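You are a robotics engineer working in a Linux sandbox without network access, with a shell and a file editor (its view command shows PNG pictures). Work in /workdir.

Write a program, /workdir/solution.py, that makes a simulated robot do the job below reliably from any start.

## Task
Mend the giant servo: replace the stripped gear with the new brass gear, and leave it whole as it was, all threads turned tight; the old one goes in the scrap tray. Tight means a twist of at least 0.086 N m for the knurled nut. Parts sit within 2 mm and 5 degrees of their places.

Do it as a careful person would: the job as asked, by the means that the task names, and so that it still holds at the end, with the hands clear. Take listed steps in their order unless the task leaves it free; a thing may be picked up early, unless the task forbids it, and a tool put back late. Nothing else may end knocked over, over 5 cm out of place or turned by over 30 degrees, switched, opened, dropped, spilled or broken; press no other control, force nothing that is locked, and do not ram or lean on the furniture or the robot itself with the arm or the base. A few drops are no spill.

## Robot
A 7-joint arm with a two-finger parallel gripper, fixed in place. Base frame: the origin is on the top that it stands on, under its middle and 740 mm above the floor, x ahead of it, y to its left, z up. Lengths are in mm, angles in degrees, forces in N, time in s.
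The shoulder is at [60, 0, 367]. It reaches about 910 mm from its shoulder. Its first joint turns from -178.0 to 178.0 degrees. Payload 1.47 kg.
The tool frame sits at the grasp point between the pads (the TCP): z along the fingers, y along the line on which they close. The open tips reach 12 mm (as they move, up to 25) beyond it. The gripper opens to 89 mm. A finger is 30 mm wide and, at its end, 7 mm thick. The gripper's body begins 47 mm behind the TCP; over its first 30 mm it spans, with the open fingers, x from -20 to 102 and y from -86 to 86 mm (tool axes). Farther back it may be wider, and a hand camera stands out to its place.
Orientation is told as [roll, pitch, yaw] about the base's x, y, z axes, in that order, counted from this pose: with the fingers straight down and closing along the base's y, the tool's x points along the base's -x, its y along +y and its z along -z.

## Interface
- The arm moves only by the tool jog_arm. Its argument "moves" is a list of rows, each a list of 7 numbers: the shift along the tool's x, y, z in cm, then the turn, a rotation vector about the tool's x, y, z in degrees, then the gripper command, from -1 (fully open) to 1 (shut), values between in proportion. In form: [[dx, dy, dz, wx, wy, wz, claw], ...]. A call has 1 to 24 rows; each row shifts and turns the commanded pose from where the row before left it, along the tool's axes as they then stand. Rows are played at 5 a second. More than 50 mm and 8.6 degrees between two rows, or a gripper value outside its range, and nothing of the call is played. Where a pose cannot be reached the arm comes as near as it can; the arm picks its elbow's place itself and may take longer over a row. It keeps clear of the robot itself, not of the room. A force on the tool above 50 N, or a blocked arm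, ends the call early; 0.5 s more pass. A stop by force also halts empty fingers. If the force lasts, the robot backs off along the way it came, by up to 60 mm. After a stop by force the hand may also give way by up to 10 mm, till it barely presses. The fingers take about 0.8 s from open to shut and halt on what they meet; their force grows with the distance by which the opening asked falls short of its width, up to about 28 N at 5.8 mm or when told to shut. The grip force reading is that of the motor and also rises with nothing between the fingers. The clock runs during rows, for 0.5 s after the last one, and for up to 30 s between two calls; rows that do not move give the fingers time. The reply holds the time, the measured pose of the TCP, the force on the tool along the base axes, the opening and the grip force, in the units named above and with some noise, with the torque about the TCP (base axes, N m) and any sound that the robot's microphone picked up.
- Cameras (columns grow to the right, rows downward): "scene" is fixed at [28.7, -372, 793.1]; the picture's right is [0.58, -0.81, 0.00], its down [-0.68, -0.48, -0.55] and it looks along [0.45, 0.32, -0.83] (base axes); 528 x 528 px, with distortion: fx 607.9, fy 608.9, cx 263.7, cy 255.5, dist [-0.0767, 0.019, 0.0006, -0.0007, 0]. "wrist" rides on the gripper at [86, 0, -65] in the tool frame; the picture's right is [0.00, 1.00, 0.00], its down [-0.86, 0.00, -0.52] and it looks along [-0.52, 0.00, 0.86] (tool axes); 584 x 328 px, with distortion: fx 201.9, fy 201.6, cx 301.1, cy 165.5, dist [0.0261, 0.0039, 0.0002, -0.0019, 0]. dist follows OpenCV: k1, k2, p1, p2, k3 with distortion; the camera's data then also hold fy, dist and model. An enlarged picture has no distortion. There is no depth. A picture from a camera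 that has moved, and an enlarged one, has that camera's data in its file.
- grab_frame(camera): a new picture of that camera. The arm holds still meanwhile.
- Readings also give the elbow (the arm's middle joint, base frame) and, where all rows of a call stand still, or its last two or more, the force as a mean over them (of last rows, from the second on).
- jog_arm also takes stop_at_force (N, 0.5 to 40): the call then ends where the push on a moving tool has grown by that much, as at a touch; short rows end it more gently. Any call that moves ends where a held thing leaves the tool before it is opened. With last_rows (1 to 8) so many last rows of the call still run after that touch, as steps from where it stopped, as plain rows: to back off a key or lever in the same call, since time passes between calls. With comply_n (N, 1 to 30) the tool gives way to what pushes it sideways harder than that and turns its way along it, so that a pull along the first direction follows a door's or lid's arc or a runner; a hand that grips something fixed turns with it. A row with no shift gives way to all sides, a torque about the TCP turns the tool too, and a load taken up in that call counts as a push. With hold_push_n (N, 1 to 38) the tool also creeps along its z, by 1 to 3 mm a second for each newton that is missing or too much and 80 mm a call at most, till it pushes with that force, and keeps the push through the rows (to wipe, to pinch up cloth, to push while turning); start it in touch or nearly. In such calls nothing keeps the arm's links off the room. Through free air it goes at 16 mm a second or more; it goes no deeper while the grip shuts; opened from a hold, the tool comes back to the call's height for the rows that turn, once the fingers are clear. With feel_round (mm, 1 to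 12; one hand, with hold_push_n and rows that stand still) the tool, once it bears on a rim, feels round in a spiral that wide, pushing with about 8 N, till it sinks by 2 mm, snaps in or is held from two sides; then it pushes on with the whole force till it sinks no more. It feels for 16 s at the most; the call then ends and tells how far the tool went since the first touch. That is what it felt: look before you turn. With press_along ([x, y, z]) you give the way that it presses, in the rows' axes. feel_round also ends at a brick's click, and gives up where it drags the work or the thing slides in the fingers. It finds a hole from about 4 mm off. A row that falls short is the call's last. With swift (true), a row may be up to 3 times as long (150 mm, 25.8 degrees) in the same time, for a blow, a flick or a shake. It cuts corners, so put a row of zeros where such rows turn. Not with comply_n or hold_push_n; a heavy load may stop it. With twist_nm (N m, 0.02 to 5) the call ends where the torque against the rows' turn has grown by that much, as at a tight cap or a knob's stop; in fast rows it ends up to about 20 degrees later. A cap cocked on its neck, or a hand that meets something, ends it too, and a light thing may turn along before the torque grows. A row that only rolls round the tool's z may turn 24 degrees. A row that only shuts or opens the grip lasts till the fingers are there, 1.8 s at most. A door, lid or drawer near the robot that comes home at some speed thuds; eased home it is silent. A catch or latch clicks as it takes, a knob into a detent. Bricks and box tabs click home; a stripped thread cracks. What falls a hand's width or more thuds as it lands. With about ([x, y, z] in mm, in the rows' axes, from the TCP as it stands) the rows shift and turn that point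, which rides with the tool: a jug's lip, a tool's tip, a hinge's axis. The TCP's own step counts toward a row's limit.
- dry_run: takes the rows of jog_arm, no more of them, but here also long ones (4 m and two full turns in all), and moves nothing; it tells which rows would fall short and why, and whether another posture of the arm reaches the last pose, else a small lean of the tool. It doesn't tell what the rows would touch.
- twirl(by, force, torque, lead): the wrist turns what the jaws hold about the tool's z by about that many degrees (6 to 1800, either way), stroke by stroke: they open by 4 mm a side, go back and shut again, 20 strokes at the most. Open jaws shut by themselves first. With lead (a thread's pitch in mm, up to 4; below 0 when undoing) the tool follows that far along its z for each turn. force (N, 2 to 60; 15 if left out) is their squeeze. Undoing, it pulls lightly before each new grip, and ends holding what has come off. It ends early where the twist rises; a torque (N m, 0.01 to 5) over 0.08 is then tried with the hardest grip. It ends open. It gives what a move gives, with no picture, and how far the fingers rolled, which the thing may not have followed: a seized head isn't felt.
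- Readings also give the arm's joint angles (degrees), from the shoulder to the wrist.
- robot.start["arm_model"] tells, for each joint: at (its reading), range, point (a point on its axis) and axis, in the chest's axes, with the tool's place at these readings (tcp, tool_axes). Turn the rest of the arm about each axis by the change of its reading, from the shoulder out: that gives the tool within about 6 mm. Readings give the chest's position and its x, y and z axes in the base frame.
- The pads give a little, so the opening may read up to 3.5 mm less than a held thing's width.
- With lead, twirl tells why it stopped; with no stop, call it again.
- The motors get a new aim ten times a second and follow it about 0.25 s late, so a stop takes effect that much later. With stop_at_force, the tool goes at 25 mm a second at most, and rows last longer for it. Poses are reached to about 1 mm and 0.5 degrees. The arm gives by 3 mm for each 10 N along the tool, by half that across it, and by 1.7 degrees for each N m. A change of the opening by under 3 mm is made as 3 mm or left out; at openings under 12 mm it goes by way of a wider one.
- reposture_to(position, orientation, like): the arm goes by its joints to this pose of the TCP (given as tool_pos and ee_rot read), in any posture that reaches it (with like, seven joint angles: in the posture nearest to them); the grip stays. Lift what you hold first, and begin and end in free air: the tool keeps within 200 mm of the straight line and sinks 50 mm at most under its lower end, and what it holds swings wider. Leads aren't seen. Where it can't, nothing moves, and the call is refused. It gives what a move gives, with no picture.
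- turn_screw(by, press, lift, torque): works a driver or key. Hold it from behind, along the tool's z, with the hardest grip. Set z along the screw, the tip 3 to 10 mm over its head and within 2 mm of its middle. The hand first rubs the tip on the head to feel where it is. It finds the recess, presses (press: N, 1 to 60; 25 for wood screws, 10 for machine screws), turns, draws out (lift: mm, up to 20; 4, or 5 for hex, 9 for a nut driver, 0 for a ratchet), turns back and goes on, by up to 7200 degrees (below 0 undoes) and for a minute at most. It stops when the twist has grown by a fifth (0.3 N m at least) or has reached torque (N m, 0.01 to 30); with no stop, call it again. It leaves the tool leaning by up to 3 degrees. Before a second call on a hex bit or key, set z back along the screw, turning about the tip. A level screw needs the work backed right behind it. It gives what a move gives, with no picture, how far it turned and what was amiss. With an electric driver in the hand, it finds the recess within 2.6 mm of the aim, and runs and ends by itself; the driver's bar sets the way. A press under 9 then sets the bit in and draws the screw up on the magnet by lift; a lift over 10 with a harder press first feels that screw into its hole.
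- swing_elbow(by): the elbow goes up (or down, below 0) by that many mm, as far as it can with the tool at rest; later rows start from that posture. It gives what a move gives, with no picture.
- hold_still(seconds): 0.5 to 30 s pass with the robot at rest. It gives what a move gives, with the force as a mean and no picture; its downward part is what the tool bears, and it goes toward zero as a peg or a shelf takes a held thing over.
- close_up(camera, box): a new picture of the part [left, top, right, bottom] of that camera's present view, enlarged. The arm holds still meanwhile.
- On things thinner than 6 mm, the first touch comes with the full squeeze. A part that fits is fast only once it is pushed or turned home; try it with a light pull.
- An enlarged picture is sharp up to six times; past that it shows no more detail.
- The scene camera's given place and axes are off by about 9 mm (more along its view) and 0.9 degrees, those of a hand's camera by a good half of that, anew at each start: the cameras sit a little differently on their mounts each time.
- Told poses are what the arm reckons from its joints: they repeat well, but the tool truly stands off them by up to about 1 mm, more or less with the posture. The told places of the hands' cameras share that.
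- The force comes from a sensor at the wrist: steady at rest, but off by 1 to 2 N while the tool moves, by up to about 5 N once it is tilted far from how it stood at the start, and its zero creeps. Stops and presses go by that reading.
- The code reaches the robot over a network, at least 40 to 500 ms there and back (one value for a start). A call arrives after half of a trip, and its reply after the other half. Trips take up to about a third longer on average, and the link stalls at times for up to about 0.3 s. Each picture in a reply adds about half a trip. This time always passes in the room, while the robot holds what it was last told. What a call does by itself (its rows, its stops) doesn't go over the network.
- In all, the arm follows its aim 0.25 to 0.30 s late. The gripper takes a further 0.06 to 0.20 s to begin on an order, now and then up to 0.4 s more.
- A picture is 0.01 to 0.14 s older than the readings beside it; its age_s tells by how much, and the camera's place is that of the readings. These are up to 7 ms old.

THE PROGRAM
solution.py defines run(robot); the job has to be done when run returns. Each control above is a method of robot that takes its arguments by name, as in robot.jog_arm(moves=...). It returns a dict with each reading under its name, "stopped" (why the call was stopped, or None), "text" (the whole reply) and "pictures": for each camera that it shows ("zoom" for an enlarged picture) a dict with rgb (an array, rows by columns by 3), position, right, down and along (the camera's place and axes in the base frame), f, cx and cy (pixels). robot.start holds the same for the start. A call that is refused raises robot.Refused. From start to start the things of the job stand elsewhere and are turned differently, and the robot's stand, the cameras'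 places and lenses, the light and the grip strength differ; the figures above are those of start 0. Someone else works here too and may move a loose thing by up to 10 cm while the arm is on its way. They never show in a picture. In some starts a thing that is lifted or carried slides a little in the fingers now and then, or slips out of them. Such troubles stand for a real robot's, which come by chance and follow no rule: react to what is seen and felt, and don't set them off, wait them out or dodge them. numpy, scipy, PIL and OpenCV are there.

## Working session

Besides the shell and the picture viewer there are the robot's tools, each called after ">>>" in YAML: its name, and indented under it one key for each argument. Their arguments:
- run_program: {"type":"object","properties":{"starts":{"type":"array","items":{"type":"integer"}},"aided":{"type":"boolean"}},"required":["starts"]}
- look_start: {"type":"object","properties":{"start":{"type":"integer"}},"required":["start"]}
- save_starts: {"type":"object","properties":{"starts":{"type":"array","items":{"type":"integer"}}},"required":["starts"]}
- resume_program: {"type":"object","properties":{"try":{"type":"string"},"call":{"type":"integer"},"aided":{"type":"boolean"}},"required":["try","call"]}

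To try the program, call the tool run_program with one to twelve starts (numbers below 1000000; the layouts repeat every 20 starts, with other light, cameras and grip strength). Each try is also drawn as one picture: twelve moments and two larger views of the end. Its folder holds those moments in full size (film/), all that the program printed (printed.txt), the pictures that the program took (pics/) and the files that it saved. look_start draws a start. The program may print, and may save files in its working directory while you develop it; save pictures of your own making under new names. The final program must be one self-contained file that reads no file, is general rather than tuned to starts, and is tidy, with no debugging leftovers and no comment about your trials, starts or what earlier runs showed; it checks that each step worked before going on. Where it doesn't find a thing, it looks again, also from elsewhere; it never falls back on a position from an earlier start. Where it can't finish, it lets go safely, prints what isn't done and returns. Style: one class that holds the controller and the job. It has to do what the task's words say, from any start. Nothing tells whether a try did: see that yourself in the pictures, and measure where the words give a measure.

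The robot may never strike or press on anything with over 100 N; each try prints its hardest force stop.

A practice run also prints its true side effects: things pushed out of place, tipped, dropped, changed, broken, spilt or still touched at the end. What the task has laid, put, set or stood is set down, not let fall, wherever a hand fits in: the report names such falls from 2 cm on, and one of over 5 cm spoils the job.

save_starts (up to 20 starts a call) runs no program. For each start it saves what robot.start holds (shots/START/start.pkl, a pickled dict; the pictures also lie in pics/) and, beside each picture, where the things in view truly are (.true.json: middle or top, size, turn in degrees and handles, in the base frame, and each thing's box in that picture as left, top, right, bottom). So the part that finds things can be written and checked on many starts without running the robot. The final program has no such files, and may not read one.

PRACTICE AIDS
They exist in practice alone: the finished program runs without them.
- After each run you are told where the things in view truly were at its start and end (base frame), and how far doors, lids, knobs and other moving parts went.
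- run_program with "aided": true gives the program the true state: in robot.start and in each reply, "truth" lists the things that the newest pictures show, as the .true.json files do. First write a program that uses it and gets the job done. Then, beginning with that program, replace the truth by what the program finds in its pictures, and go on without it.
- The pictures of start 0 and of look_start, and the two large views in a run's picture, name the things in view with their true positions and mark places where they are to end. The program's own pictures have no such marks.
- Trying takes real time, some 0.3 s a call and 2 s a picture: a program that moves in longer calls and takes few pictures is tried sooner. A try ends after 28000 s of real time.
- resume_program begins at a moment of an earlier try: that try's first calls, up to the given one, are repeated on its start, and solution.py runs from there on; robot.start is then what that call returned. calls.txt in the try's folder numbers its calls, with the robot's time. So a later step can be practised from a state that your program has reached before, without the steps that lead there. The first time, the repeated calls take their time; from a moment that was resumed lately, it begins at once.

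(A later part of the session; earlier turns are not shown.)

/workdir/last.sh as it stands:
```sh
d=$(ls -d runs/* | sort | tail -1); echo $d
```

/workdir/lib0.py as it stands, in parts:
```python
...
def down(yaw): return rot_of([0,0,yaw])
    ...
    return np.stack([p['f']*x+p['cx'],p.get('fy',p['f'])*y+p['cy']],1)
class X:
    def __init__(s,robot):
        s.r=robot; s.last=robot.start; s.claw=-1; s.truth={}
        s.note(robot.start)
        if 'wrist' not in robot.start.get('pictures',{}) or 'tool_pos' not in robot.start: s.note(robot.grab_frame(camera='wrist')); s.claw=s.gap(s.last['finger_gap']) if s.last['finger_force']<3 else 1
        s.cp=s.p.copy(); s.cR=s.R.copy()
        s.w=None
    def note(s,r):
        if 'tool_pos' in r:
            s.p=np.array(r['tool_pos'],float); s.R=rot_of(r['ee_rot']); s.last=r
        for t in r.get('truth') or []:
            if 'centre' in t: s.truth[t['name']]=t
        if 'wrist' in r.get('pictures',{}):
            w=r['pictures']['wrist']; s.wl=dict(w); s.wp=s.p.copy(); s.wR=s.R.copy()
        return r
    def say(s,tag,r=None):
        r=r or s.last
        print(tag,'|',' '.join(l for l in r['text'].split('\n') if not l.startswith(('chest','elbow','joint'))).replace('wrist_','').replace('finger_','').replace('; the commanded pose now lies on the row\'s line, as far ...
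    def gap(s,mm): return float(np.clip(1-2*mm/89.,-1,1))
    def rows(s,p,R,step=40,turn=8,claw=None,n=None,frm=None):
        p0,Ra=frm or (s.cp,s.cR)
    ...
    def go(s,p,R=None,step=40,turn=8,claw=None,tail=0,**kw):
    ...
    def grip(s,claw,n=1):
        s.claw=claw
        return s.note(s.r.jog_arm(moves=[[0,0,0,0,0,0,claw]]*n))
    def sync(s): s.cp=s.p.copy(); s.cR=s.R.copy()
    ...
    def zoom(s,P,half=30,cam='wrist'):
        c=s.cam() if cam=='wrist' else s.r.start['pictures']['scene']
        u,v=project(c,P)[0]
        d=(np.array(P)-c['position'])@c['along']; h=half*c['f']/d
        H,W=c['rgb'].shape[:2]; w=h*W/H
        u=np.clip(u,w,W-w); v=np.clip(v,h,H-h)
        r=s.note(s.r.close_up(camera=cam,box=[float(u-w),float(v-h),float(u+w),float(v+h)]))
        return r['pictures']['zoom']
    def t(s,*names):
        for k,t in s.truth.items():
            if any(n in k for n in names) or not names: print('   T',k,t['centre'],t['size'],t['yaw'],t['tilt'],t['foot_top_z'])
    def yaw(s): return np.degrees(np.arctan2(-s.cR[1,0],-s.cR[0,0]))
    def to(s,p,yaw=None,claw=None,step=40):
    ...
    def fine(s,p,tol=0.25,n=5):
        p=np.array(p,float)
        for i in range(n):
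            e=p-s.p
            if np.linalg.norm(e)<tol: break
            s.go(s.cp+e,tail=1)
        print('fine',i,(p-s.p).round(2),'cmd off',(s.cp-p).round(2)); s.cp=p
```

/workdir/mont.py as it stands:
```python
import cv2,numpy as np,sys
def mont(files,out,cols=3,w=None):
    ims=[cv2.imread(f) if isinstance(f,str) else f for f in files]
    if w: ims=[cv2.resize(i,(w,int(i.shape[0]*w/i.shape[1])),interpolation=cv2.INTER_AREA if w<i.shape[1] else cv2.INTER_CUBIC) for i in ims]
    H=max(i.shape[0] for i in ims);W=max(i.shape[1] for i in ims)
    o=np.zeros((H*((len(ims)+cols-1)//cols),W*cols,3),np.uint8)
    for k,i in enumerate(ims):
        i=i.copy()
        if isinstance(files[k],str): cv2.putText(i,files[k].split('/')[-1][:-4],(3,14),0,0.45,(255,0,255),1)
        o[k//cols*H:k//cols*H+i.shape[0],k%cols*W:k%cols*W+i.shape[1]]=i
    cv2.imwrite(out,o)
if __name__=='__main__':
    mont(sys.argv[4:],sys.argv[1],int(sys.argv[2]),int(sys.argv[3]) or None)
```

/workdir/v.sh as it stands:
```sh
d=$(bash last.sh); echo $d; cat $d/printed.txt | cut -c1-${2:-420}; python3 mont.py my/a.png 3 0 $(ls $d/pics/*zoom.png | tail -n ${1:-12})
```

```bash
cd /workdir; bash v.sh 12 250
```

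```text
runs/010_start12
cmd [0. 0. 0.] got [0. 0. 0.] err [0. 0. 0.] [0.2, 0.1, -179.8] 398.5
cmd [0. 0. 0.] got [0. 0. 0.] err [0. 0. 0.] [0.2, 0.1, -179.8] 399.4
cmd [0. 0. 0.] got [0. 0. 0.] err [0. 0. 0.] [0.2, 0.1, -179.8] 400.4
cmd [0.2 0.  0. ] got [0. 0. 0.] err [-0.2  0.   0. ] [0.2, 0.1, -179.8] 401.3
cmd [0.4 0.  0. ] got [0. 0. 0.] err [-0.4  0.   0. ] [0.2, 0.1, -179.8] 402.3
cmd [0.6 0.  0. ] got [0. 0. 0.] err [-0.6  0.   0. ] [0.2, 0.1, -179.8] 403.2
cmd [0.8 0.  0. ] got [ 0.7  0.8 -0.4] err [-0.1  0.8 -0.4] [0.2, 0.1, -179.8] 404.2
cmd [1. 0. 0.] got [ 0.7  0.8 -0.4] err [-0.3  0.8 -0.4] [0.2, 0.1, -179.8] 405.1
cmd [1.2 0.  0. ] got [ 1.5  0.  -0.2] err [ 0.3  0.  -0.2] [0.1, 0.1, -179.8] 406.1
cmd [1.4 0.  0. ] got [ 1.4  0.1 -0.2] err [-0.   0.1 -0.2] [0.2, 0.1, -179.8] 407.1
cmd [1.6 0.  0. ] got [ 1.4  0.1 -0.2] err [-0.2  0.1 -0.2] [0.2, 0.1, -179.8] 408.0
cmd [1.4 0.  0. ] got [ 1.4  0.2 -0.2] err [-0.   0.2 -0.2] [0.2, 0.1, -179.8] 409.0
cmd [1.2 0.  0. ] got [ 1.4  0.1 -0.2] err [ 0.2  0.1 -0.2] [0.2, 0.1, -179.8] 409.9
cmd [1. 0. 0.] got [ 1.4  0.1 -0.2] err [ 0.4  0.1 -0.2] [0.2, 0.1, -179.8] 410.9
cmd [0.8 0.  0. ] got [ 0.4  0.9 -0.3] err [-0.4  0.9 -0.3] [0.2, 0.1, -179.8] 411.9
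cmd [0.6 0.  0. ] got [ 0.5  0.8 -0.3] err [-0.1  0.8 -0.3] [0.2, 0.1, -179.8] 412.8
cmd [0.4 0.  0. ] got [ 0.5  0.8 -0.3] err [ 0.1  0.8 -0.3] [0.2, 0.1, -179.8] 413.8
cmd [0.2 0.  0. ] got [-0.1 -0.2 -0.3] err [-0.3 -0.2 -0.3] [0.1, 0.1, -179.8] 414.7
cmd [0. 0. 0.] got [-0.1 -0.2 -0.3] err [-0.1 -0.2 -0.3] [0.2, 0.1, -179.8] 415.6
cmd [0.  0.2 0. ] got [-0.1 -0.2 -0.3] err [-0.1 -0.4 -0.3] [0.2, 0.1, -179.8] 416.6
cmd [0.  0.4 0. ] got [-0.1 -0.2 -0.3] err [-0.1 -0.6 -0.3] [0.2, 0.1, -179.8] 417.5
cmd [0.  0.6 0. ] got [-0.1  1.5 -0.4] err [-0.1  0.9 -0.4] [0.2, 0.1, -179.8] 418.5
cmd [0.  0.8 0. ] got [-0.1  1.4 -0.4] err [-0.1  0.6 -0.4] [0.2, 0.1, -179.8] 419.4
cmd [0. 1. 0.] got [-0.1  1.4 -0.4] err [-0.1  0.4 -0.4] [0.2, 0.1, -179.8] 420.3
cmd [0.  1.2 0. ] got [-0.1  1.4 -0.4] err [-0.1  0.2 -0.4] [0.2, 0.1, -179.8] 421.3
cmd [0.  1.4 0. ] got [-0.1  1.4 -0.4] err [-0.1  0.  -0.4] [0.2, 0.1, -179.8] 422.3
cmd [0.  1.6 0. ] got [-0.1  1.4 -0.4] err [-0.1 -0.2 -0.4] [0.2, 0.1, -179.8] 423.2
cmd [0.  1.4 0. ] got [-0.1  1.4 -0.4] err [-0.1  0.  -0.4] [0.2, 0.1, -179.8] 424.2
cmd [0.  1.2 0. ] got [-0.1  1.4 -0.4] err [-0.1  0.2 -0.4] [0.2, 0.1, -179.8] 425.1
cmd [0. 1. 0.] got [-0.1  1.4 -0.4] err [-0.1  0.4 -0.4] [0.2, 0.1, -179.8] 426.1
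cmd [0.  0.8 0. ] got [-0.1  1.4 -0.4] err [-0.1  0.6 -0.4] [0.2, 0.1, -179.8] 427.1
cmd [0.  0.6 0. ] got [-0.1  1.4 -0.4] err [-0.1  0.8 -0.4] [0.2, 0.1, -179.8] 428.0
cmd [0.  0.4 0. ] got [-0.1  1.4 -0.4] err [-0.1  1.  -0.4] [0.2, 0.1, -179.8] 428.9
cmd [0.  0.2 0. ] got [-0.1 -0.4 -0.6] err [-0.1 -0.6 -0.6] [0.1, 0.1, -179.9] 429.9
cmd [0. 0. 0.] got [-0.1 -0.2 -0.6] err [-0.1 -0.2 -0.6] [0.2, 0.1, -179.8] 430.8
cmd [0.  0.  0.2] got [-0.1 -0.2 -0.6] err [-0.1 -0.2 -0.8] [0.2, 0.1, -179.8] 431.8
cmd [0.  0.  0.4] got [-0.1 -0.2 -0.6] err [-0.1 -0.2 -1. ] [0.2, 0.1, -179.8] 432.7
cmd [0.  0.  0.6] got [ 0.  -0.1  0.5] err [-0.  -0.1 -0.1] [0.2, 0.1, -179.8] 433.7
cmd [0.  0.  0.8] got [ 0.  -0.1  0.4] err [-0.  -0.1 -0.4] [0.2, 0.1, -179.8] 434.6
cmd [0. 0. 1.] got [ 0.  -0.1  0.4] err [-0.  -0.1 -0.6] [0.2, 0.1, -179.8] 435.6
cmd [0.  0.  1.2] got [ 0.  -0.1  0.4] err [-0.  -0.1 -0.8] [0.2, 0.1, -179.8] 436.5
cmd [0.  0.  1.4] got [-0.1 -0.1  1.5] err [-0.1 -0.1  0.1] [0.2, 0.1, -179.8] 437.5
cmd [0.  0.  1.6] got [-0.1 -0.1  1.3] err [-0.1 -0.1 -0.3] [0.2, 0.1, -179.8] 438.4
cmd [0.  0.  1.4] got [-0.1 -0.1  1.4] err [-0.1 -0.1  0. ] [0.2, 0.1, -179.8] 439.4
cmd [0.  0.  1.2] got [-0.1 -0.1  1.4] err [-0.1 -0.1  0.2] [0.2, 0.1, -179.8] 440.4
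cmd [0. 0. 1.] got [-0.3 -0.1  0. ] err [-0.3 -0.1 -1. ] [0.1, 0.1, -179.8] 441.3
cmd [0.  0.  0.8] got [-0.2  0.   0.2] err [-0.2 -0.  -0.6] [0.2, 0.1, -179.8] 442.3
cmd [0.  0.  0.6] got [-0.2  0.   0.2] err [-0.2 -0.  -0.4] [0.2, 0.1, -179.8] 443.2
cmd [0.  0.  0.4] got [-0.2  0.   0.2] err [-0.2 -0.  -0.2] [0.2, 0.1, -179.8] 444.2
cmd [0.  0.  0.2] got [-0.2  0.   0.2] err [-0.2 -0.   0. ] [0.2, 0.1, -179.8] 445.1
cmd [0. 0. 0.] got [-0.2  0.   0.2] err [-0.2 -0.   0.2] [0.2, 0.1, -179.8] 446.1
[-0.2  0.   0.2]
[-0.2  0.   0.2]
[-0.2  0.   0.2]
cmd [ 0.  0. 10.] got [-0.6  0.2  9.9] err [-0.6  0.2 -0.1] [0.2, 0.1, -179.8] 456.5
cmd [0. 0. 0.] got [ 0.1 -0.3 -0.2] err [ 0.1 -0.3 -0.2] [0.2, 0.1, -179.8] 458.7
cmd [ 0.  0. 10.] got [0.1 0.2 9.5] err [ 0.1  0.2 -0.5] [0.2, 0.1, -179.8] 460.9
cmd [0. 0. 0.] got [ 0.1  0.1 -0.2] err [ 0.1  0.1 -0.2] [0.2, 0.1, -179.8] 463.0
cmd [ 0.  0. 10.] got [0.2 0.  9.8] err [ 0.2 -0.  -0.2] [0.2, 0.1, -179.8] 465.2
cmd [0. 0. 0.] got [ 0.1  0.  -0.5] err [ 0.1 -0.  -0.5] [0.2, 0.1, -179.8] 467.3
cmd [ 0.  0. 10.] got [-0.1  0.1  9.5] err [-0.1  0.1 -0.5] [0.2, 0.1, -179.8] 469.4
cmd [0. 0. 0.] got [-0.2 -0.3 -0.1] err [-0.2 -0.3 -0.1] [0.2, 0.1, -179.8] 471.6
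```

```bash
cd /workdir; python3 - <<'E'
s=open('lib0.py').read()
s=s.replace("        print(tag,'|',","        log(tag,'|',").replace("print('   T'","log('   T'").replace("print('fine'","log('fine'")
s=s.replace("class X:","def log(*a):\n    with open('log.txt','a') as f: print(*a,file=f)\nclass X:")
s=s.replace("""    def say(s,tag,r=None):
        r=r or s.last
""","""    def say(s,tag,r=None):
        r=r or s.last
        ex={k:v for k,v in r.items() if k not in ('text','time','tool_pos','ee_rot','wrist_force','wrist_torque','finger_gap','finger_force','joint angles','elbow','chest position','chest axes','truth','pictures','mean force','stopped') and not k.startswith(('joints allow','stopped in'))}
        log(tag,r['time'],r['tool_pos'],r['ee_rot'],'F',r.get('mean force',r['wrist_force']),'Tz',r['wrist_torque'][2],'gap',r['finger_gap'],r['finger_force'],ex or '',(r['stopped'] or '')[:70]); return
""")
open('lib0.py','w').write(s)
E
cat > e3.py <<'E'
def run(robot):
    x=X(robot); T=x.truth
    def ins(xy,z0,z1,name,f=4):
        x.go([*xy,z0+15]); x.go([*xy,z0],step=3,tail=1); x.say('pre')
        x.go([*xy,z1],step=1.5,stop_at_force=f); x.say('ins'); x.t(name,'motor')
    ins((480.6,-201.7),97,76,'brass'); x.zoom(x.p-[0,0,20],22)
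    x.note(robot.jog_arm(moves=[[0,0,0,0,0,0,1]]*8,hold_push_n=5)); x.say('push'); x.t('brass','motor'); x.sync(); x.zoom(x.p-[0,0,20],22)
E
cat lib0.py e3.py > solution.py; cat > v.sh <<'E'
d=$(bash last.sh); echo $d; cat $(find $d -name log.txt) | cut -c1-${2:-420}; python3 mont.py my/a.png 3 0 $(ls $d/pics/*zoom.png | tail -n ${1:-12})
E
```

```text
(no output)
```

>>> resume_program:
  try: "009_start12"
  call: 142
  aided: true

```text
start 12: the program ran to its end; ended at 407 s after 7 calls; force stops 0; side effects: giant new is still touched; picture: runs/011_start12/film.png
truly, at the start (base frame, mm): brass gear middle [424.0, -286.0, 8.0], turned -145.0 degrees; round servo horn middle [464.0, -202.0, 78.0], turned 0.0 degrees; gear cover middle [480.0, -202.0, 60.0], turned 0.0 degrees; knurled nut middle [464.0, -202.0, 87.0], turned 0.0 degrees; scrap tray top [480.0, -2.0, 4.0], turned 0.0 degrees; pin board middle [270.0, -192.0, 9.0], turned 0.0 degrees; scrap tray middle [480.0, -2.0, 13.0], turned 0.0 degrees
truly, at the end (base frame, mm): motor gear middle [496.0, -202.0, 54.0], turned 0.0 degrees; brass gear middle [481.0, -202.0, 57.0], turned -144.0 degrees; output gear middle [621.0, -202.0, 16.0], turned 0.0 degrees; round servo horn middle [621.0, -290.0, 4.0], turned 0.0 degrees; gear cover middle [556.0, -121.0, 14.0], turned 0.0 degrees; knurled nut middle [560.0, -291.0, 6.0], turned 112.0 degrees; stripped gear middle [482.0, -11.0, 12.0], turned -90.0 degrees; scrap tray top [480.0, -2.0, 4.0], turned 0.0 degrees; scrap tray middle [480.0, -2.0, 13.0], turned 0.0 degrees; pin board middle [270.0, -192.0, 9.0], turned 0.0 degrees; small battery light middle [780.0, -182.0, 50.0], turned 98.0 degrees; leaflet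 middle [511.0, 167.0, 133.0], turned 3.0 degrees
```

```bash
cd /workdir; bash v.sh 2 250
```

```text
runs/011_start12
pre 400.4 [481.0, -201.3, 96.6] [0.1, 0.1, -179.8] F [0.4, -0.1, -0.4] Tz 0.01 gap 20.3 27.7  
ins 404.1 [481.0, -201.6, 78.5] [0.1, 0.1, -179.8] F [0.3, 0.2, 0.2] Tz 0.01 gap 20.3 27.2  stopped in row 14: the force on the tool changed by as much as was ask
   T motor gear [496.0, -202.0, 54.0] [22.0, 21.0, 10.0] 0.0 0 [49.0, 59.0]
   T brass gear [481.0, -202.0, 57.0] [21.0, 20.0, 16.0] -144.0 0 [49.0, 65.0]
push 406.8 [481.1, -201.6, 78.5] [0.2, 0.2, -179.8] F [-0.92, 0.33, 4.83] Tz 0.0 gap 20.3 27.8  
   T motor gear [496.0, -202.0, 54.0] [22.0, 21.0, 10.0] 0.0 0 [49.0, 59.0]
   T brass gear [481.0, -202.0, 57.0] [21.0, 20.0, 16.0] -144.0 0 [49.0, 65.0]
```

View /workdir/my/a.png

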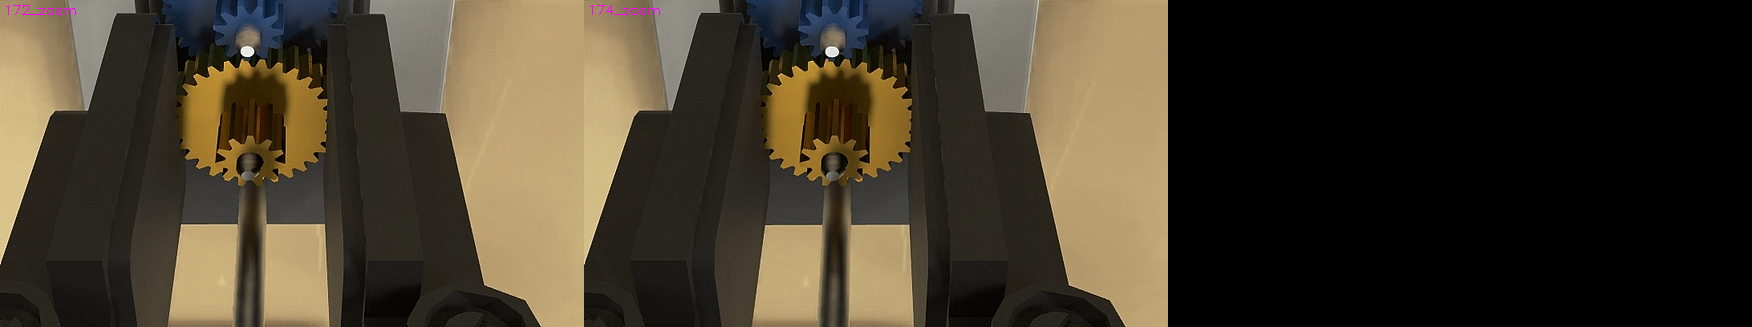

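```bash
cd /workdir; cat > e3.py <<'E'
def run(robot):
    x=X(robot); T=x.truth
    def ins(xy,z0,z1,name,f=4):
        x.go([*xy,z0+8],step=5); x.go([*xy,z0],step=3,tail=1); x.say('pre')
        x.go([*xy,z1],step=1.5,stop_at_force=f); x.say('ins'); x.t(name,'motor')
    for yaw in (183,186,189,198):
        x.go([480.6,-201.7,104],down(yaw),step=5)
        ins((480.6,-201.7),98,76,'brass'); x.zoom(x.p-[0,0,20],22)
        x.go([*x.cp[:2],104],step=4)
    x.go([480.6,-201.7,104],down(180),step=5)
    for dx,dy in ((0.8,0),(1.4,0),(2,0),(0,0.8),(0,1.4),(0,2)):
        log('offset',dx,dy)
        ins((480.6+dx,-201.7+dy),98,76,'brass')
        x.go([*x.cp[:2],104],step=4)
E
cat lib0.py e3.py > solution.py
```

```text
(no output)
```

>>> resume_program:
  try: "009_start12"
  call: 142
  aided: true

```text
start 12: the program ran to its end; ended at 467 s after 50 calls; force stops 0; side effects: giant new is still touched; picture: runs/012_start12/film.png
truly, at the start (base frame, mm): brass gear middle [424.0, -286.0, 8.0], turned -145.0 degrees; round servo horn middle [464.0, -202.0, 78.0], turned 0.0 degrees; gear cover middle [480.0, -202.0, 60.0], turned 0.0 degrees; knurled nut middle [464.0, -202.0, 87.0], turned 0.0 degrees; scrap tray top [480.0, -2.0, 4.0], turned 0.0 degrees; pin board middle [270.0, -192.0, 9.0], turned 0.0 degrees; scrap tray middle [480.0, -2.0, 13.0], turned 0.0 degrees
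truly, at the end (base frame, mm): motor gear middle [496.0, -202.0, 54.0], turned 0.0 degrees; brass gear middle [480.0, -199.0, 83.0], turned -144.0 degrees; output gear middle [621.0, -202.0, 16.0], turned 0.0 degrees; round servo horn middle [621.0, -290.0, 4.0], turned 0.0 degrees; gear cover middle [556.0, -121.0, 14.0], turned 0.0 degrees; knurled nut middle [560.0, -291.0, 6.0], turned 112.0 degrees; stripped gear middle [482.0, -11.0, 12.0], turned -90.0 degrees; scrap tray top [480.0, -2.0, 4.0], turned 0.0 degrees; scrap tray middle [480.0, -2.0, 13.0], turned 0.0 degrees; pin board middle [270.0, -192.0, 9.0], turned 0.0 degrees; small battery light middle [780.0, -182.0, 50.0], turned 98.0 degrees; leaflet middle [511.0, 167.0, 133.0], turned 3.0 degrees
```

```bash
cd /workdir; bash v.sh 4 150
```

```text
runs/012_start12
pre 401.0 [480.5, -201.5, 97.7] [-0.2, -0.3, -177.0] F [0.4, 0.2, -0.3] Tz 0.0 gap 20.3 28.3  
ins 404.7 [481.0, -201.3, 78.4] [-0.2, -0.3, -177.0] F [0.6, 0.1, 0.1] Tz 0.01 gap 20.3 28.1  stopped in row 15: the force on the tool changed by as m
   T motor gear [496.0, -202.0, 54.0] [22.0, 21.0, 10.0] 0.0 0 [49.0, 59.0]
   T brass gear [481.0, -202.0, 57.0] [21.0, 20.0, 16.0] -141.0 1 [49.0, 65.0]
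pre 410.6 [480.3, -202.1, 97.8] [0.0, 0.2, -174.2] F [0.3, 0.2, -0.2] Tz 0.0 gap 20.3 27.7  
ins 412.1 [480.5, -202.2, 96.8] [0.0, 0.2, -174.2] F [0.0, 0.1, 0.3] Tz 0.0 gap 20.3 28.0  stopped in row 4: the force on the tool changed by as much 
   T motor gear [496.0, -202.0, 54.0] [22.0, 21.0, 10.0] 0.0 0 [49.0, 59.0]
   T brass gear [481.0, -203.0, 76.0] [21.0, 20.0, 16.0] -139.0 0 [68.0, 84.0]
pre 417.1 [480.5, -201.6, 97.4] [0.0, 0.2, -171.1] F [0.3, 0.3, -0.4] Tz 0.01 gap 20.3 27.9  
ins 420.9 [480.5, -201.2, 78.2] [0.0, 0.2, -171.1] F [0.4, 0.2, 0.3] Tz 0.0 gap 20.3 27.7  stopped in row 15: the force on the tool changed by as much
   T motor gear [496.0, -202.0, 54.0] [22.0, 21.0, 10.0] 0.0 0 [49.0, 59.0]
   T brass gear [481.0, -202.0, 57.0] [21.0, 20.0, 16.0] -135.0 0 [49.0, 65.0]
pre 427.1 [479.6, -202.1, 97.7] [0.1, 0.0, -162.0] F [0.1, 0.1, -0.1] Tz 0.0 gap 20.3 28.2  
ins 428.4 [479.6, -202.1, 96.6] [0.2, 0.0, -162.0] F [0.4, -0.1, 0.1] Tz 0.0 gap 20.3 28.4  stopped in row 3: the force on the tool changed by as much
   T motor gear [496.0, -202.0, 54.0] [22.0, 21.0, 10.0] 0.0 0 [49.0, 59.0]
   T brass gear [480.0, -203.0, 76.0] [21.0, 20.0, 16.0] -126.0 0 [67.0, 84.0]
offset 0.8 0
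pre 433.7 [482.7, -201.3, 98.1] [-0.3, -0.3, -179.6] F [0.3, 0.4, -0.3] Tz -0.01 gap 20.3 27.7  
ins 435.0 [482.4, -201.4, 96.5] [-0.3, -0.3, -179.6] F [0.4, 0.1, 0.1] Tz 0.0 gap 20.3 28.2  stopped in row 3: the force on the tool changed by as muc
   T motor gear [496.0, -202.0, 54.0] [22.0, 21.0, 10.0] 0.0 0 [49.0, 59.0]
   T brass gear [482.0, -202.0, 76.0] [21.0, 20.0, 16.0] -144.0 1 [67.0, 84.0]
offset 1.4 0
pre 438.7 [481.9, -201.9, 97.8] [-0.2, -0.3, -179.6] F [0.2, 0.1, -0.4] Tz 0.0 gap 20.3 27.9  
ins 442.5 [481.4, -201.3, 78.4] [-0.3, -0.3, -179.6] F [0.1, 0.4, 0.1] Tz -0.01 gap 20.3 28.0  stopped in row 15: the force on the tool changed by as 
   T motor gear [496.0, -202.0, 54.0] [22.0, 21.0, 10.0] 0.0 0 [49.0, 59.0]
   T brass gear [481.0, -202.0, 57.0] [21.0, 20.0, 16.0] -144.0 1 [49.0, 65.0]
offset 2 0
pre 447.1 [483.2, -201.6, 97.6] [-0.3, -0.3, -179.6] F [0.1, 0.3, -0.5] Tz 0.01 gap 20.3 27.7  
ins 448.7 [483.4, -201.6, 96.4] [-0.3, -0.3, -179.6] F [-0.2, 0.2, 0.0] Tz 0.01 gap 20.3 27.7  stopped in row 4: the force on the tool changed by as m
   T motor gear [496.0, -202.0, 54.0] [22.0, 21.0, 10.0] 0.0 0 [49.0, 59.0]
   T brass gear [484.0, -202.0, 76.0] [21.0, 20.0, 16.0] -144.0 1 [67.0, 84.0]
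offset 0 0.8
pre 452.3 [480.1, -201.5, 98.1] [-0.3, -0.3, -179.6] F [0.1, 0.2, -0.5] Tz -0.01 gap 20.3 28.0  
ins 453.6 [480.0, -201.1, 96.7] [-0.3, -0.2, -179.6] F [0.2, 0.0, 0.1] Tz 0.0 gap 20.3 28.5  stopped in row 3: the force on the tool changed by as muc
   T motor gear [496.0, -202.0, 54.0] [22.0, 21.0, 10.0] 0.0 0 [49.0, 59.0]
   T brass gear [480.0, -202.0, 76.0] [21.0, 20.0, 16.0] -144.0 1 [67.0, 84.0]
offset 0 1.4
pre 457.2 [481.0, -200.6, 98.0] [-0.3, -0.3, -179.6] F [0.2, 0.2, -0.5] Tz 0.0 gap 20.3 27.8  
ins 460.0 [481.0, -201.2, 85.4] [-0.2, -0.3, -179.6] F [1.5, -0.7, -1.1] Tz 0.01 gap 20.3 27.6  stopped in row 10: the force on the tool changed by as
   T motor gear [496.0, -202.0, 54.0] [22.0, 21.0, 10.0] 0.0 0 [49.0, 59.0]
   T brass gear [481.0, -202.0, 64.0] [21.0, 20.0, 16.0] -144.0 1 [56.0, 73.0]
offset 0 2
pre 464.2 [480.6, -198.8, 98.3] [-0.2, -0.3, -179.6] F [0.3, 0.3, -0.4] Tz 0.01 gap 20.3 27.7  
ins 465.6 [480.8, -199.0, 96.8] [-0.3, -0.3, -179.6] F [0.1, 0.4, 0.0] Tz 0.0 gap 20.3 27.7  stopped in row 3: the force on the tool changed by as muc
   T motor gear [496.0, -202.0, 54.0] [22.0, 21.0, 10.0] 0.0 0 [49.0, 59.0]
   T brass gear [481.0, -200.0, 76.0] [21.0, 20.0, 16.0] -144.0 1 [67.0, 84.0]
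```

```bash
cd /workdir; cat > e3.py <<'E'
def run(robot):
    x=X(robot); T=x.truth
    def push(f=5,n=8,**k):
        r=x.note(robot.jog_arm(moves=[[0,0,0,0,0,0,1]]*n,hold_push_n=f,**k)); x.say('push'); x.sync()
    def ins(xy,z0,z1,name,f=4):
        x.go([*xy,z0+8],step=20); x.go([*xy,z0],step=3,tail=1); x.say('pre')
        x.go([*xy,z1],step=1.5,stop_at_force=f); x.say('ins'); x.t(name)
    def pick(p,w):
        x.to([p[0],p[1],140],180,claw=x.gap(w+14)); x.go([p[0],p[1],p[2]+12]); x.go(p,step=4,tail=1); x.say('at'); x.grip(1,3); x.say('grip'); x.go([p[0],p[1],160])
    def let(w):
        x.grip(x.gap(w+12),2); x.go([*x.cp[:2],140]); x.t('brass','motor','outp','cover','horn','nut')
    x.go([481.1,-201.3,104],down(198),step=5)
    ins((479.3,-201.3),98,76,'brass')
    push(6,feel_round=3); x.t('brass','motor')
    x.go([*x.cp[:2],x.cp[2]-3],stop_at_force=3,step=1.5); x.say('more'); x.t('brass','motor'); x.zoom(x.p-[0,0,20],22)
    let(21)
    pick([620.2,-201,36.3],25)
    x.go([464,-202,160]); x.t('outp')
    ins((463.7,-201.6),130,82,'outp'); x.zoom(x.p-[0,0,20],22); push(); x.t('outp')
    let(25)
    pick([559.9,-120,36.4],33)
    x.go([484,-202,160]); x.t('cover')
    ins((483.8,-201.3),130,76,'cover');  x.zoom(x.p-[0,0,20],32); push(); x.t('cover'); push(12); x.t('cover'); push(20); x.t('cover')
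    let(33)
    pick([621,-290,25.3],32)
    x.go([464,-202,160]); x.t('horn')
    ins((463.9,-201.6),120,94,'horn');  x.zoom(x.p-[0,0,20],22); push(); x.t('horn'); push(12); x.t('horn')
    let(32)
    pick([560,-290.7,27],16)
    x.go([464,-202,160]); x.t('nut')
    ins((463.9,-201.6),121,108,'nut');  x.zoom(x.p-[0,0,20],22); push(3); x.t('nut')
E
cat lib0.py e3.py > solution.py
```

```text
(no output)
```

>>> resume_program:
  try: "009_start12"
  call: 142
  aided: true

```text
start 12: the program ran to its end; ended at 502 s after 64 calls; force stops 0; side effects: giant nut is still touched; picture: runs/013_start12/film.png
truly, at the start (base frame, mm): brass gear middle [424.0, -286.0, 8.0], turned -145.0 degrees; round servo horn middle [464.0, -202.0, 78.0], turned 0.0 degrees; gear cover middle [480.0, -202.0, 60.0], turned 0.0 degrees; knurled nut middle [464.0, -202.0, 87.0], turned 0.0 degrees; scrap tray top [480.0, -2.0, 4.0], turned 0.0 degrees; pin board middle [270.0, -192.0, 9.0], turned 0.0 degrees; scrap tray middle [480.0, -2.0, 13.0], turned 0.0 degrees
truly, at the end (base frame, mm): output gear middle [464.0, -202.0, 65.0], turned 23.0 degrees; round servo horn middle [464.0, -202.0, 78.0], turned -2.0 degrees; gear cover middle [480.0, -202.0, 61.0], turned 0.0 degrees; knurled nut middle [464.0, -202.0, 92.0], turned 112.0 degrees; stripped gear middle [482.0, -11.0, 12.0], turned -90.0 degrees; scrap tray top [480.0, -2.0, 4.0], turned 0.0 degrees; pin board middle [270.0, -192.0, 9.0], turned 0.0 degrees; scrap tray middle [480.0, -2.0, 13.0], turned 0.0 degrees; small battery light middle [780.0, -182.0, 50.0], turned 98.0 degrees; leaflet middle [511.0, 167.0, 133.0], turned 3.0 degrees
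```

```bash
cd /workdir; bash v.sh 5 250
```

```text
runs/013_start12
pre 401.4 [479.1, -200.9, 97.2] [-0.1, -0.1, -162.3] F [0.4, 0.1, -0.1] Tz 0.0 gap 20.3 27.5  
ins 402.6 [479.2, -200.8, 96.7] [-0.1, -0.1, -162.3] F [0.3, 0.4, 0.0] Tz 0.01 gap 20.3 28.1  stopped in row 3: the force on the tool changed by as much as was aske
   T brass gear [479.0, -202.0, 76.0] [21.0, 20.0, 16.0] -127.0 0 [67.0, 84.0]
push 407.2 [480.9, -200.8, 78.3] [0.0, 0.0, -162.3] F [0.18, 0.14, 3.07] Tz 0.0 gap 20.3 28.1 {'the tool went since the first touch': [1.4, 0.2, -18.5]} stopped in row 8: it sank and bears again, or is held from two sides; 
   T motor gear [496.0, -202.0, 54.0] [22.0, 21.0, 10.0] 0.0 0 [49.0, 59.0]
   T brass gear [481.0, -202.0, 57.0] [21.0, 20.0, 16.0] -127.0 0 [49.0, 65.0]
more 408.4 [481.1, -200.8, 78.3] [0.0, 0.1, -162.3] F [0.2, -0.3, 0.2] Tz 0.0 gap 20.3 27.9  stopped in row 2: the force on the tool changed by as much as was aske
   T motor gear [496.0, -202.0, 54.0] [22.0, 21.0, 10.0] 0.0 0 [49.0, 59.0]
   T brass gear [481.0, -202.0, 57.0] [21.0, 20.0, 16.0] -127.0 0 [49.0, 65.0]
   T motor gear [496.0, -202.0, 54.0] [22.0, 21.0, 10.0] 0.0 0 [49.0, 59.0]
   T brass gear [481.0, -202.0, 57.0] [21.0, 20.0, 16.0] -127.0 0 [49.0, 65.0]
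   T output gear [621.0, -202.0, 16.0] [25.0, 24.0, 31.0] 0.0 0 [0.0, 31.0]
   T round servo horn [621.0, -290.0, 4.0] [32.0, 32.0, 8.0] 0.0 0 [0.0, 8.0]
   T gear cover [556.0, -121.0, 14.0] [64.0, 33.0, 27.0] 0.0 0 [0.0, 27.0]
   T knurled nut [560.0, -291.0, 6.0] [16.0, 16.0, 11.0] 112.0 0 [0.0, 11.0]
at 415.9 [620.6, -201.2, 36.5] [-0.2, 0.1, 179.9] F [0.2, 0.4, -0.1] Tz 0.0 gap 38.3 0.0  
grip 417.6 [620.6, -201.2, 36.6] [-0.2, 0.1, 179.9] F [0.18, 0.16, 0.01] Tz 0.0 gap 24.1 27.8  
   T output gear [464.0, -203.0, 139.0] [25.0, 24.0, 31.0] 0.0 0 [123.0, 154.0]
pre 425.2 [463.4, -202.5, 129.9] [-0.2, 0.1, 179.9] F [0.1, 0.1, -0.3] Tz 0.01 gap 24.1 28.0  
ins 426.8 [463.2, -202.6, 126.6] [-0.2, 0.1, 179.9] F [0.3, 0.1, 0.1] Tz 0.0 gap 24.1 27.9  stopped in row 4: the force on the tool changed by as much as was aske
   T output gear [463.0, -203.0, 106.0] [25.0, 24.0, 31.0] 0.0 0 [90.0, 121.0]
push 429.4 [463.7, -202.8, 126.8] [-0.2, 0.1, 179.9] F [-1.48, 0.8, 5.05] Tz 0.01 gap 24.1 27.9  
   T output gear [464.0, -203.0, 106.0] [25.0, 24.0, 31.0] 0.0 0 [90.0, 121.0]
   T motor gear [496.0, -202.0, 54.0] [22.0, 21.0, 10.0] 0.0 0 [49.0, 59.0]
   T brass gear [481.0, -202.0, 57.0] [21.0, 20.0, 16.0] -127.0 0 [49.0, 65.0]
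   T output gear [463.0, -210.0, 101.0] [25.0, 24.0, 31.0] -2.0 31 [80.0, 121.0]
   T round servo horn [621.0, -290.0, 4.0] [32.0, 32.0, 8.0] 0.0 0 [0.0, 8.0]
   T gear cover [556.0, -121.0, 14.0] [64.0, 33.0, 27.0] 0.0 0 [0.0, 27.0]
   T knurled nut [560.0, -291.0, 6.0] [16.0, 16.0, 11.0] 112.0 0 [0.0, 11.0]
at 436.6 [559.4, -119.6, 34.9] [-0.2, 0.1, 179.9] F [0.3, 0.4, -0.1] Tz -0.01 gap 47.3 0.0  
grip 438.3 [559.4, -119.6, 35.0] [-0.2, 0.1, 179.9] F [0.22, 0.25, -0.09] Tz 0.0 gap 33.1 28.0  
   T gear cover [480.0, -201.0, 136.0] [64.0, 33.0, 27.0] 0.0 0 [123.0, 150.0]
pre 444.2 [484.7, -203.5, 130.4] [0.4, 0.1, -179.9] F [1.1, -2.8, 2.8] Tz 0.05 gap 32.8 28.2  
ins 452.1 [483.4, -200.9, 83.8] [0.0, 0.0, -179.9] F [-0.2, 0.5, 0.1] Tz -0.01 gap 32.8 28.0  stopped in row 8: the force on the tool changed by as much as was aske
   T gear cover [480.0, -202.0, 62.0] [64.0, 33.0, 27.0] 0.0 0 [49.0, 76.0]
push 454.8 [483.6, -201.0, 83.7] [0.0, -0.2, -179.9] F [-1.85, 0.86, 4.95] Tz -0.02 gap 32.8 27.9  
   T gear cover [481.0, -202.0, 62.0] [64.0, 33.0, 27.0] 0.0 0 [49.0, 76.0]
push 457.1 [483.8, -201.0, 83.5] [0.1, -0.5, -179.9] F [-3.73, 1.7, 11.24] Tz -0.03 gap 32.8 27.7  
   T gear cover [481.0, -202.0, 62.0] [64.0, 33.0, 27.0] 0.0 1 [48.0, 76.0]
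push 459.4 [484.3, -201.3, 83.1] [0.2, -0.8, -179.9] F [-5.62, 2.21, 19.46] Tz -0.05 gap 32.8 28.1  
   T gear cover [481.0, -202.0, 62.0] [64.0, 33.0, 27.0] 0.0 1 [48.0, 76.0]
   T motor gear [496.0, -202.0, 54.0] [22.0, 21.0, 10.0] 0.0 0 [49.0, 59.0]
   T brass gear [481.0, -202.0, 57.0] [21.0, 20.0, 16.0] -127.0 0 [49.0, 65.0]
   T output gear [464.0, -202.0, 65.0] [25.0, 24.0, 31.0] 23.0 0 [49.0, 80.0]
   T round servo horn [621.0, -290.0, 4.0] [32.0, 32.0, 8.0] 0.0 0 [0.0, 8.0]
   T gear cover [480.0, -202.0, 61.0] [64.0, 33.0, 27.0] 0.0 0 [47.0, 74.0]
   T knurled nut [560.0, -291.0, 6.0] [16.0, 16.0, 11.0] 112.0 0 [0.0, 11.0]
at 467.4 [621.1, -289.7, 23.3] [0.0, 0.5, -179.9] F [-3.2, 1.1, 7.1] Tz 0.02 gap 45.5 1.7  
grip 469.2 [622.6, -293.0, 24.7] [0.2, 0.9, 179.8] F [-1.66, -1.68, 7.91] Tz 0.05 gap 31.9 27.9  
   T round servo horn [462.0, -203.0, 131.0] [32.0, 32.0, 8.0] 0.0 0 [127.0, 135.0]
pre 475.5 [462.2, -201.8, 111.2] [-0.1, 0.7, 179.9] F [0.5, 0.5, -0.5] Tz 0.0 gap 31.9 27.7  
ins 477.5 [462.8, -201.3, 104.9] [-0.1, 0.7, 179.9] F [0.2, 0.2, 0.1] Tz 0.0 gap 31.9 28.1  stopped in row 7: the force on the tool changed by as much as was aske
   T round servo horn [463.0, -202.0, 84.0] [32.0, 32.0, 8.0] 0.0 0 [80.0, 88.0]
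push 480.2 [463.3, -201.5, 104.8] [0.0, 0.8, 179.9] F [-0.89, 0.45, 4.61] Tz 0.0 gap 31.9 27.4  
   T round servo horn [463.0, -202.0, 84.0] [32.0, 32.0, 8.0] 0.0 0 [80.0, 88.0]
push 482.5 [463.6, -201.9, 104.6] [0.0, 1.0, -180.0] F [-2.72, 2.09, 11.64] Tz 0.0 gap 31.9 27.3  
   T round servo horn [464.0, -203.0, 84.0] [32.0, 32.0, 8.0] 0.0 0 [80.0, 88.0]
   T motor gear [496.0, -202.0, 54.0] [22.0, 21.0, 10.0] 0.0 0 [49.0, 59.0]
   T brass gear [481.0, -202.0, 57.0] [21.0, 20.0, 16.0] -127.0 0 [49.0, 65.0]
   T output gear [464.0, -202.0, 65.0] [25.0, 24.0, 31.0] 23.0 0 [49.0, 80.0]
   T round servo horn [464.0, -202.0, 78.0] [32.0, 32.0, 8.0] -2.0 0 [74.0, 82.0]
   T gear cover [480.0, -202.0, 61.0] [64.0, 33.0, 27.0] 0.0 0 [47.0, 74.0]
   T knurled nut [560.0, -291.0, 6.0] [16.0, 16.0, 11.0] 112.0 0 [0.0, 11.0]
at 490.1 [558.6, -290.7, 24.6] [0.0, -0.1, -180.0] F [-3.2, 1.6, 6.1] Tz 0.04 gap 29.9 1.5  
grip 492.0 [559.8, -291.1, 24.9] [0.0, 0.1, 180.0] F [-1.25, 0.91, 5.57] Tz 0.0 gap 14.8 27.5  
   T knurled nut [463.0, -202.0, 136.0] [16.0, 16.0, 11.0] 112.0 1 [130.0, 141.0]
pre 497.9 [462.7, -200.8, 116.1] [-0.1, 0.0, -180.0] F [0.2, 0.3, -0.3] Tz 0.0 gap 14.8 27.7  
ins 499.6 [463.6, -201.6, 110.9] [0.0, 0.1, -180.0] F [1.0, -0.3, -0.3] Tz 0.01 gap 14.8 28.0  stopped in row 5: the force on the tool changed by as much as was aske
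   T knurled nut [464.0, -202.0, 92.0] [16.0, 16.0, 11.0] 112.0 0 [86.0, 97.0]
push 502.2 [463.6, -201.6, 110.9] [0.0, 0.2, -179.9] F [1.91, 0.46, 3.07] Tz 0.0 gap 14.8 28.2  
   T knurled nut [464.0, -202.0, 92.0] [16.0, 16.0, 11.0] 112.0 0 [86.0, 97.0]
```

View /workdir/my/a.png

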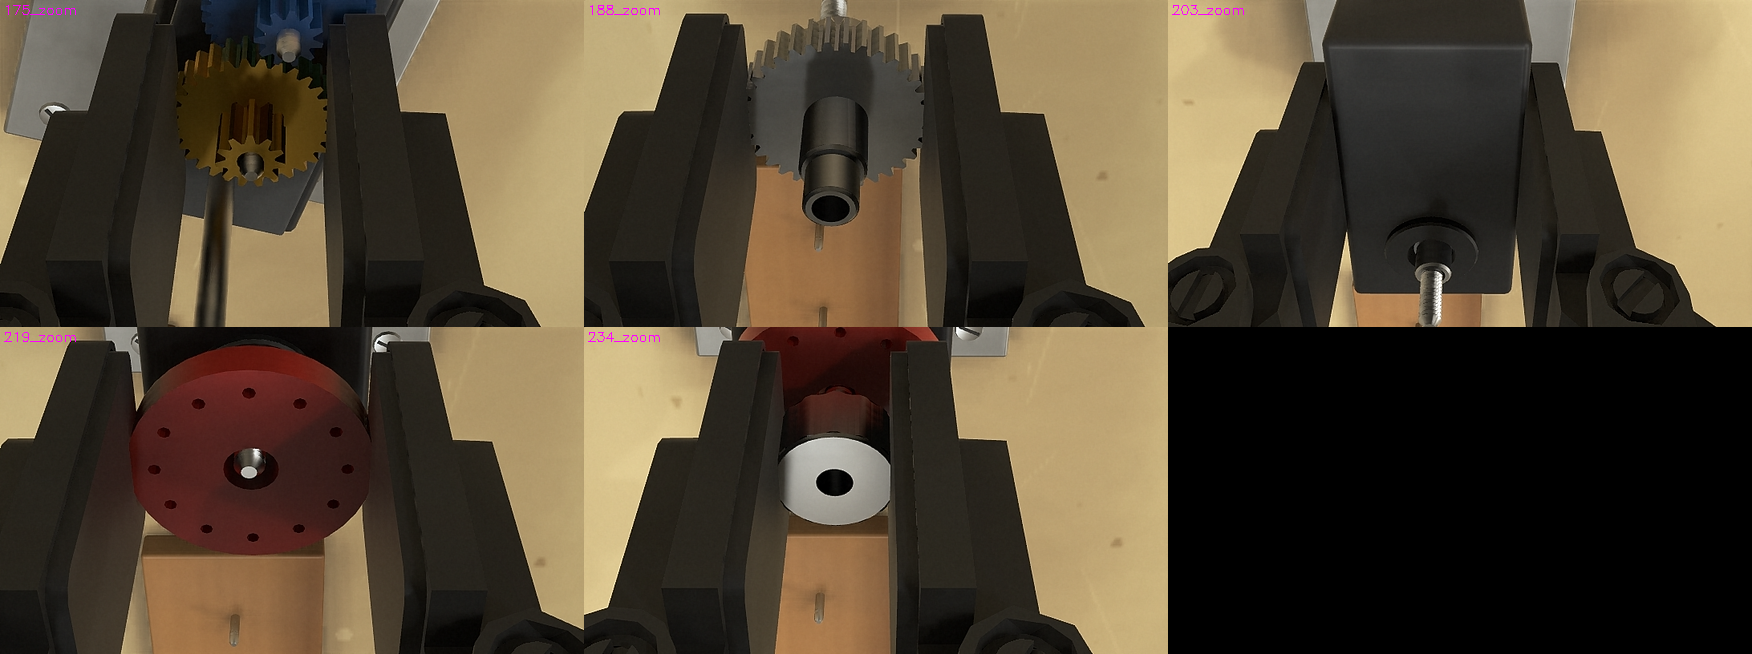

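```bash
cd /workdir; awk 'NR>=143' runs/013_start12/calls.txt | tr '\n' ';'; python3 - <<'E'
s=open('lib0.py').read()
s+='''    def mv(s,p,yaw=None,claw=None,step=40,**kw):
        s.sync()
        if yaw is not None or not kw: 
            if np.linalg.norm(np.array(p)-s.p)>25 or yaw is not None: s.to(p,s.yaw() if yaw is None else yaw,claw=claw,step=step); s.sync()
            return s.go(p,down(s.yaw() if yaw is None else yaw),step=min(step,5),claw=claw,tail=1)
        return s.go(p,step=step,claw=claw,**kw)
    def push(s,f=5,n=8,**k):
        r=s.note(s.r.jog_arm(moves=[[0,0,0,0,0,0,s.claw]]*n,hold_push_n=f,**k)); s.say('push'); s.sync(); return r
'''
open('lib0.py','w').write(s)
E
```

```text
143 397.4 s grab_frame;144 398.9 s jog_arm;145 399.8 s jog_arm;146 401.4 s jog_arm;147 402.6 s jog_arm;148 407.2 s jog_arm;149 408.4 s jog_arm;150 408.6 s close_up;151 410.3 s jog_arm;152 411.4 s jog_arm;153 412.9 s jog_arm;154 414.3 s jog_arm;155 415.9 s jog_arm;156 417.6 s jog_arm;157 419.4 s jog_arm;158 421.7 s jog_arm;159 423.6 s jog_arm;160 425.2 s jog_arm;161 426.8 s jog_arm;162 427.0 s close_up;163 429.4 s jog_arm;164 431.2 s jog_arm;165 432.1 s jog_arm;166 433.7 s jog_arm;167 435.1 s jog_arm;168 436.6 s jog_arm;169 438.3 s jog_arm;170 440.1 s jog_arm;171 441.4 s jog_arm;172 442.6 s jog_arm;173 444.2 s jog_arm;174 449.7 s jog_arm;175 452.1 s jog_arm;176 452.3 s close_up;177 454.8 s jog_arm;178 457.1 s jog_arm;179 459.4 s jog_arm;180 461.3 s jog_arm;181 462.6 s jog_arm;182 464.4 s jog_arm;183 465.9 s jog_arm;184 467.4 s jog_arm;185 469.2 s jog_arm;186 470.7 s jog_arm;187 472.6 s jog_arm;188 473.9 s jog_arm;189 475.5 s jog_arm;190 477.5 s jog_arm;191 477.7 s close_up;192 480.2 s jog_arm;193 482.5 s jog_arm;194 484.6 s jog_arm;195 485.5 s jog_arm;196 487.1 s jog_arm;197 488.6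 s jog_arm;198 490.1 s jog_arm;199 492.0 s jog_arm;200 493.6 s jog_arm;201 495.1 s jog_arm;202 496.3 s jog_arm;203 497.9 s jog_arm;204 499.6 s jog_arm;205 499.8 s close_up;206 502.2 s jog_arm;
```

>>> save_starts:
  starts: [20,21,22,23,24,25,26,27,28,29,30,31,32,33,34,35,36,37,38,39]

```text
shots/20: start.pkl, pics/000_scene.true.json, pics/000_wrist.true.json
shots/21: start.pkl, pics/000_scene.true.json, pics/000_wrist.true.json
shots/22: start.pkl, pics/000_scene.true.json, pics/000_wrist.true.json
shots/23: start.pkl, pics/000_scene.true.json, pics/000_wrist.true.json
shots/24: start.pkl, pics/000_scene.true.json, pics/000_wrist.true.json
shots/25: start.pkl, pics/000_scene.true.json, pics/000_wrist.true.json
shots/26: start.pkl, pics/000_scene.true.json, pics/000_wrist.true.json
shots/27: start.pkl, pics/000_scene.true.json, pics/000_wrist.true.json
shots/28: start.pkl, pics/000_scene.true.json, pics/000_wrist.true.json
shots/29: start.pkl, pics/000_scene.true.json, pics/000_wrist.true.json
shots/30: start.pkl, pics/000_scene.true.json, pics/000_wrist.true.json
shots/31: start.pkl, pics/000_scene.true.json, pics/000_wrist.true.json
shots/32: start.pkl, pics/000_scene.true.json, pics/000_wrist.true.json
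shots/33: start.pkl, pics/000_scene.true.json, pics/000_wrist.true.json
shots/34: start.pkl, pics/000_scene.true.json, pics/000_wrist.true.json
shots/35: start.pkl, pics/000_scene.true.json, pics/000_wrist.true.json
shots/36: start.pkl, pics/000_scene.true.json, pics/000_wrist.true.json
shots/37: start.pkl, pics/000_scene.true.json, pics/000_wrist.true.json
shots/38: start.pkl, pics/000_scene.true.json, pics/000_wrist.true.json
shots/39: start.pkl, pics/000_scene.true.json, pics/000_wrist.true.json
```

```bash
cd /workdir; python3 - <<'E'
import json,pickle,numpy as np
for s in (0,20,1,21,2,22,13,33,17,37):
    st=pickle.load(open(f'shots/{s}/start.pkl','rb'))
    T={t['name']:t for t in json.load(open(f'shots/{s}/pics/000_scene.true.json'))['things'] if 'centre' in t}
    w=st['pictures']['wrist']
    print(s,st['tool_pos'],st['pictures']['scene']['position'],st['pictures']['scene']['f'],w['f'],w['cx'],w['cy'],w['dist'][:2],T['brass gear']['centre'],T['brass gear']['yaw'],T['knurled nut']['centre'],st['joint angles'][6])
E
```

```text
0 [399.8, -252.1, 338.6] [  28.7 -372.   793.1] 607.9 201.9 301.1 165.5 [0.0261 0.0039] [246.0, -122.0, 16.0] 138.0 [414.0, -52.0, 87.0] 145.3
20 [449.9, -207.3, 287.7] [ -82.1 -513.9  589.4] 634.9 201.9 301.1 165.5 [0.0261 0.0039] [246.0, -122.0, 16.0] 138.0 [414.0, -52.0, 87.0] 152.0
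1 [364.4, -51.2, 383.1] [1151.4 -237.1  643.2] 497.8 201.9 301.1 165.5 [0.0261 0.0039] [507.0, -7.0, 8.0] 156.0 [464.0, -102.0, 87.0] -146.2
21 [451.7, 284.6, 298.4] [ 166.9 -397.5  798.3] 568.3 201.9 301.1 165.5 [0.0261 0.0039] [507.0, -7.0, 8.0] 156.0 [464.0, -102.0, 87.0] -143.2
2 [206.4, 442.9, 294.1] [483.7 -27.8 845.9] 632.8 201.9 301.1 165.5 [0.0261 0.0039] [235.0, 342.0, 8.0] 104.0 [400.0, 397.0, 87.0] -108.1
22 [410.4, 40.9, 382.9] [ 324.7 -314.3  639.3] 664.8 201.9 301.1 165.5 [0.0261 0.0039] [235.0, 342.0, 8.0] 104.0 [400.0, 397.0, 87.0] -138.1
13 [-238.7, -319.8, 328.3] [-234.2  106.7  632.5] 664.8 201.9 301.1 165.5 [0.0261 0.0039] [-45.0, -590.0, 8.0] 96.0 [48.0, -614.0, 87.0] 47.1
33 [-23.9, -404.8, 337.8] [ -237.6 -1017.1   797.9] 533.9 201.9 301.1 165.5 [0.0261 0.0039] [-45.0, -590.0, 8.0] 96.0 [48.0, -614.0, 87.0] 77.5
17 [460.2, 49.6, 304.6] [ 883.5 -498.3  694.7] 519.5 201.9 301.1 165.5 [0.0261 0.0039] [401.0, -116.0, 14.0] 150.0 [364.0, -152.0, 87.0] -142.6
37 [460.3, -168.5, 279.8] [ 938.1 -368.3  715.1] 502.9 201.9 301.1 165.5 [0.0261 0.0039] [401.0, -116.0, 14.0] 150.0 [364.0, -152.0, 87.0] 156.8
```

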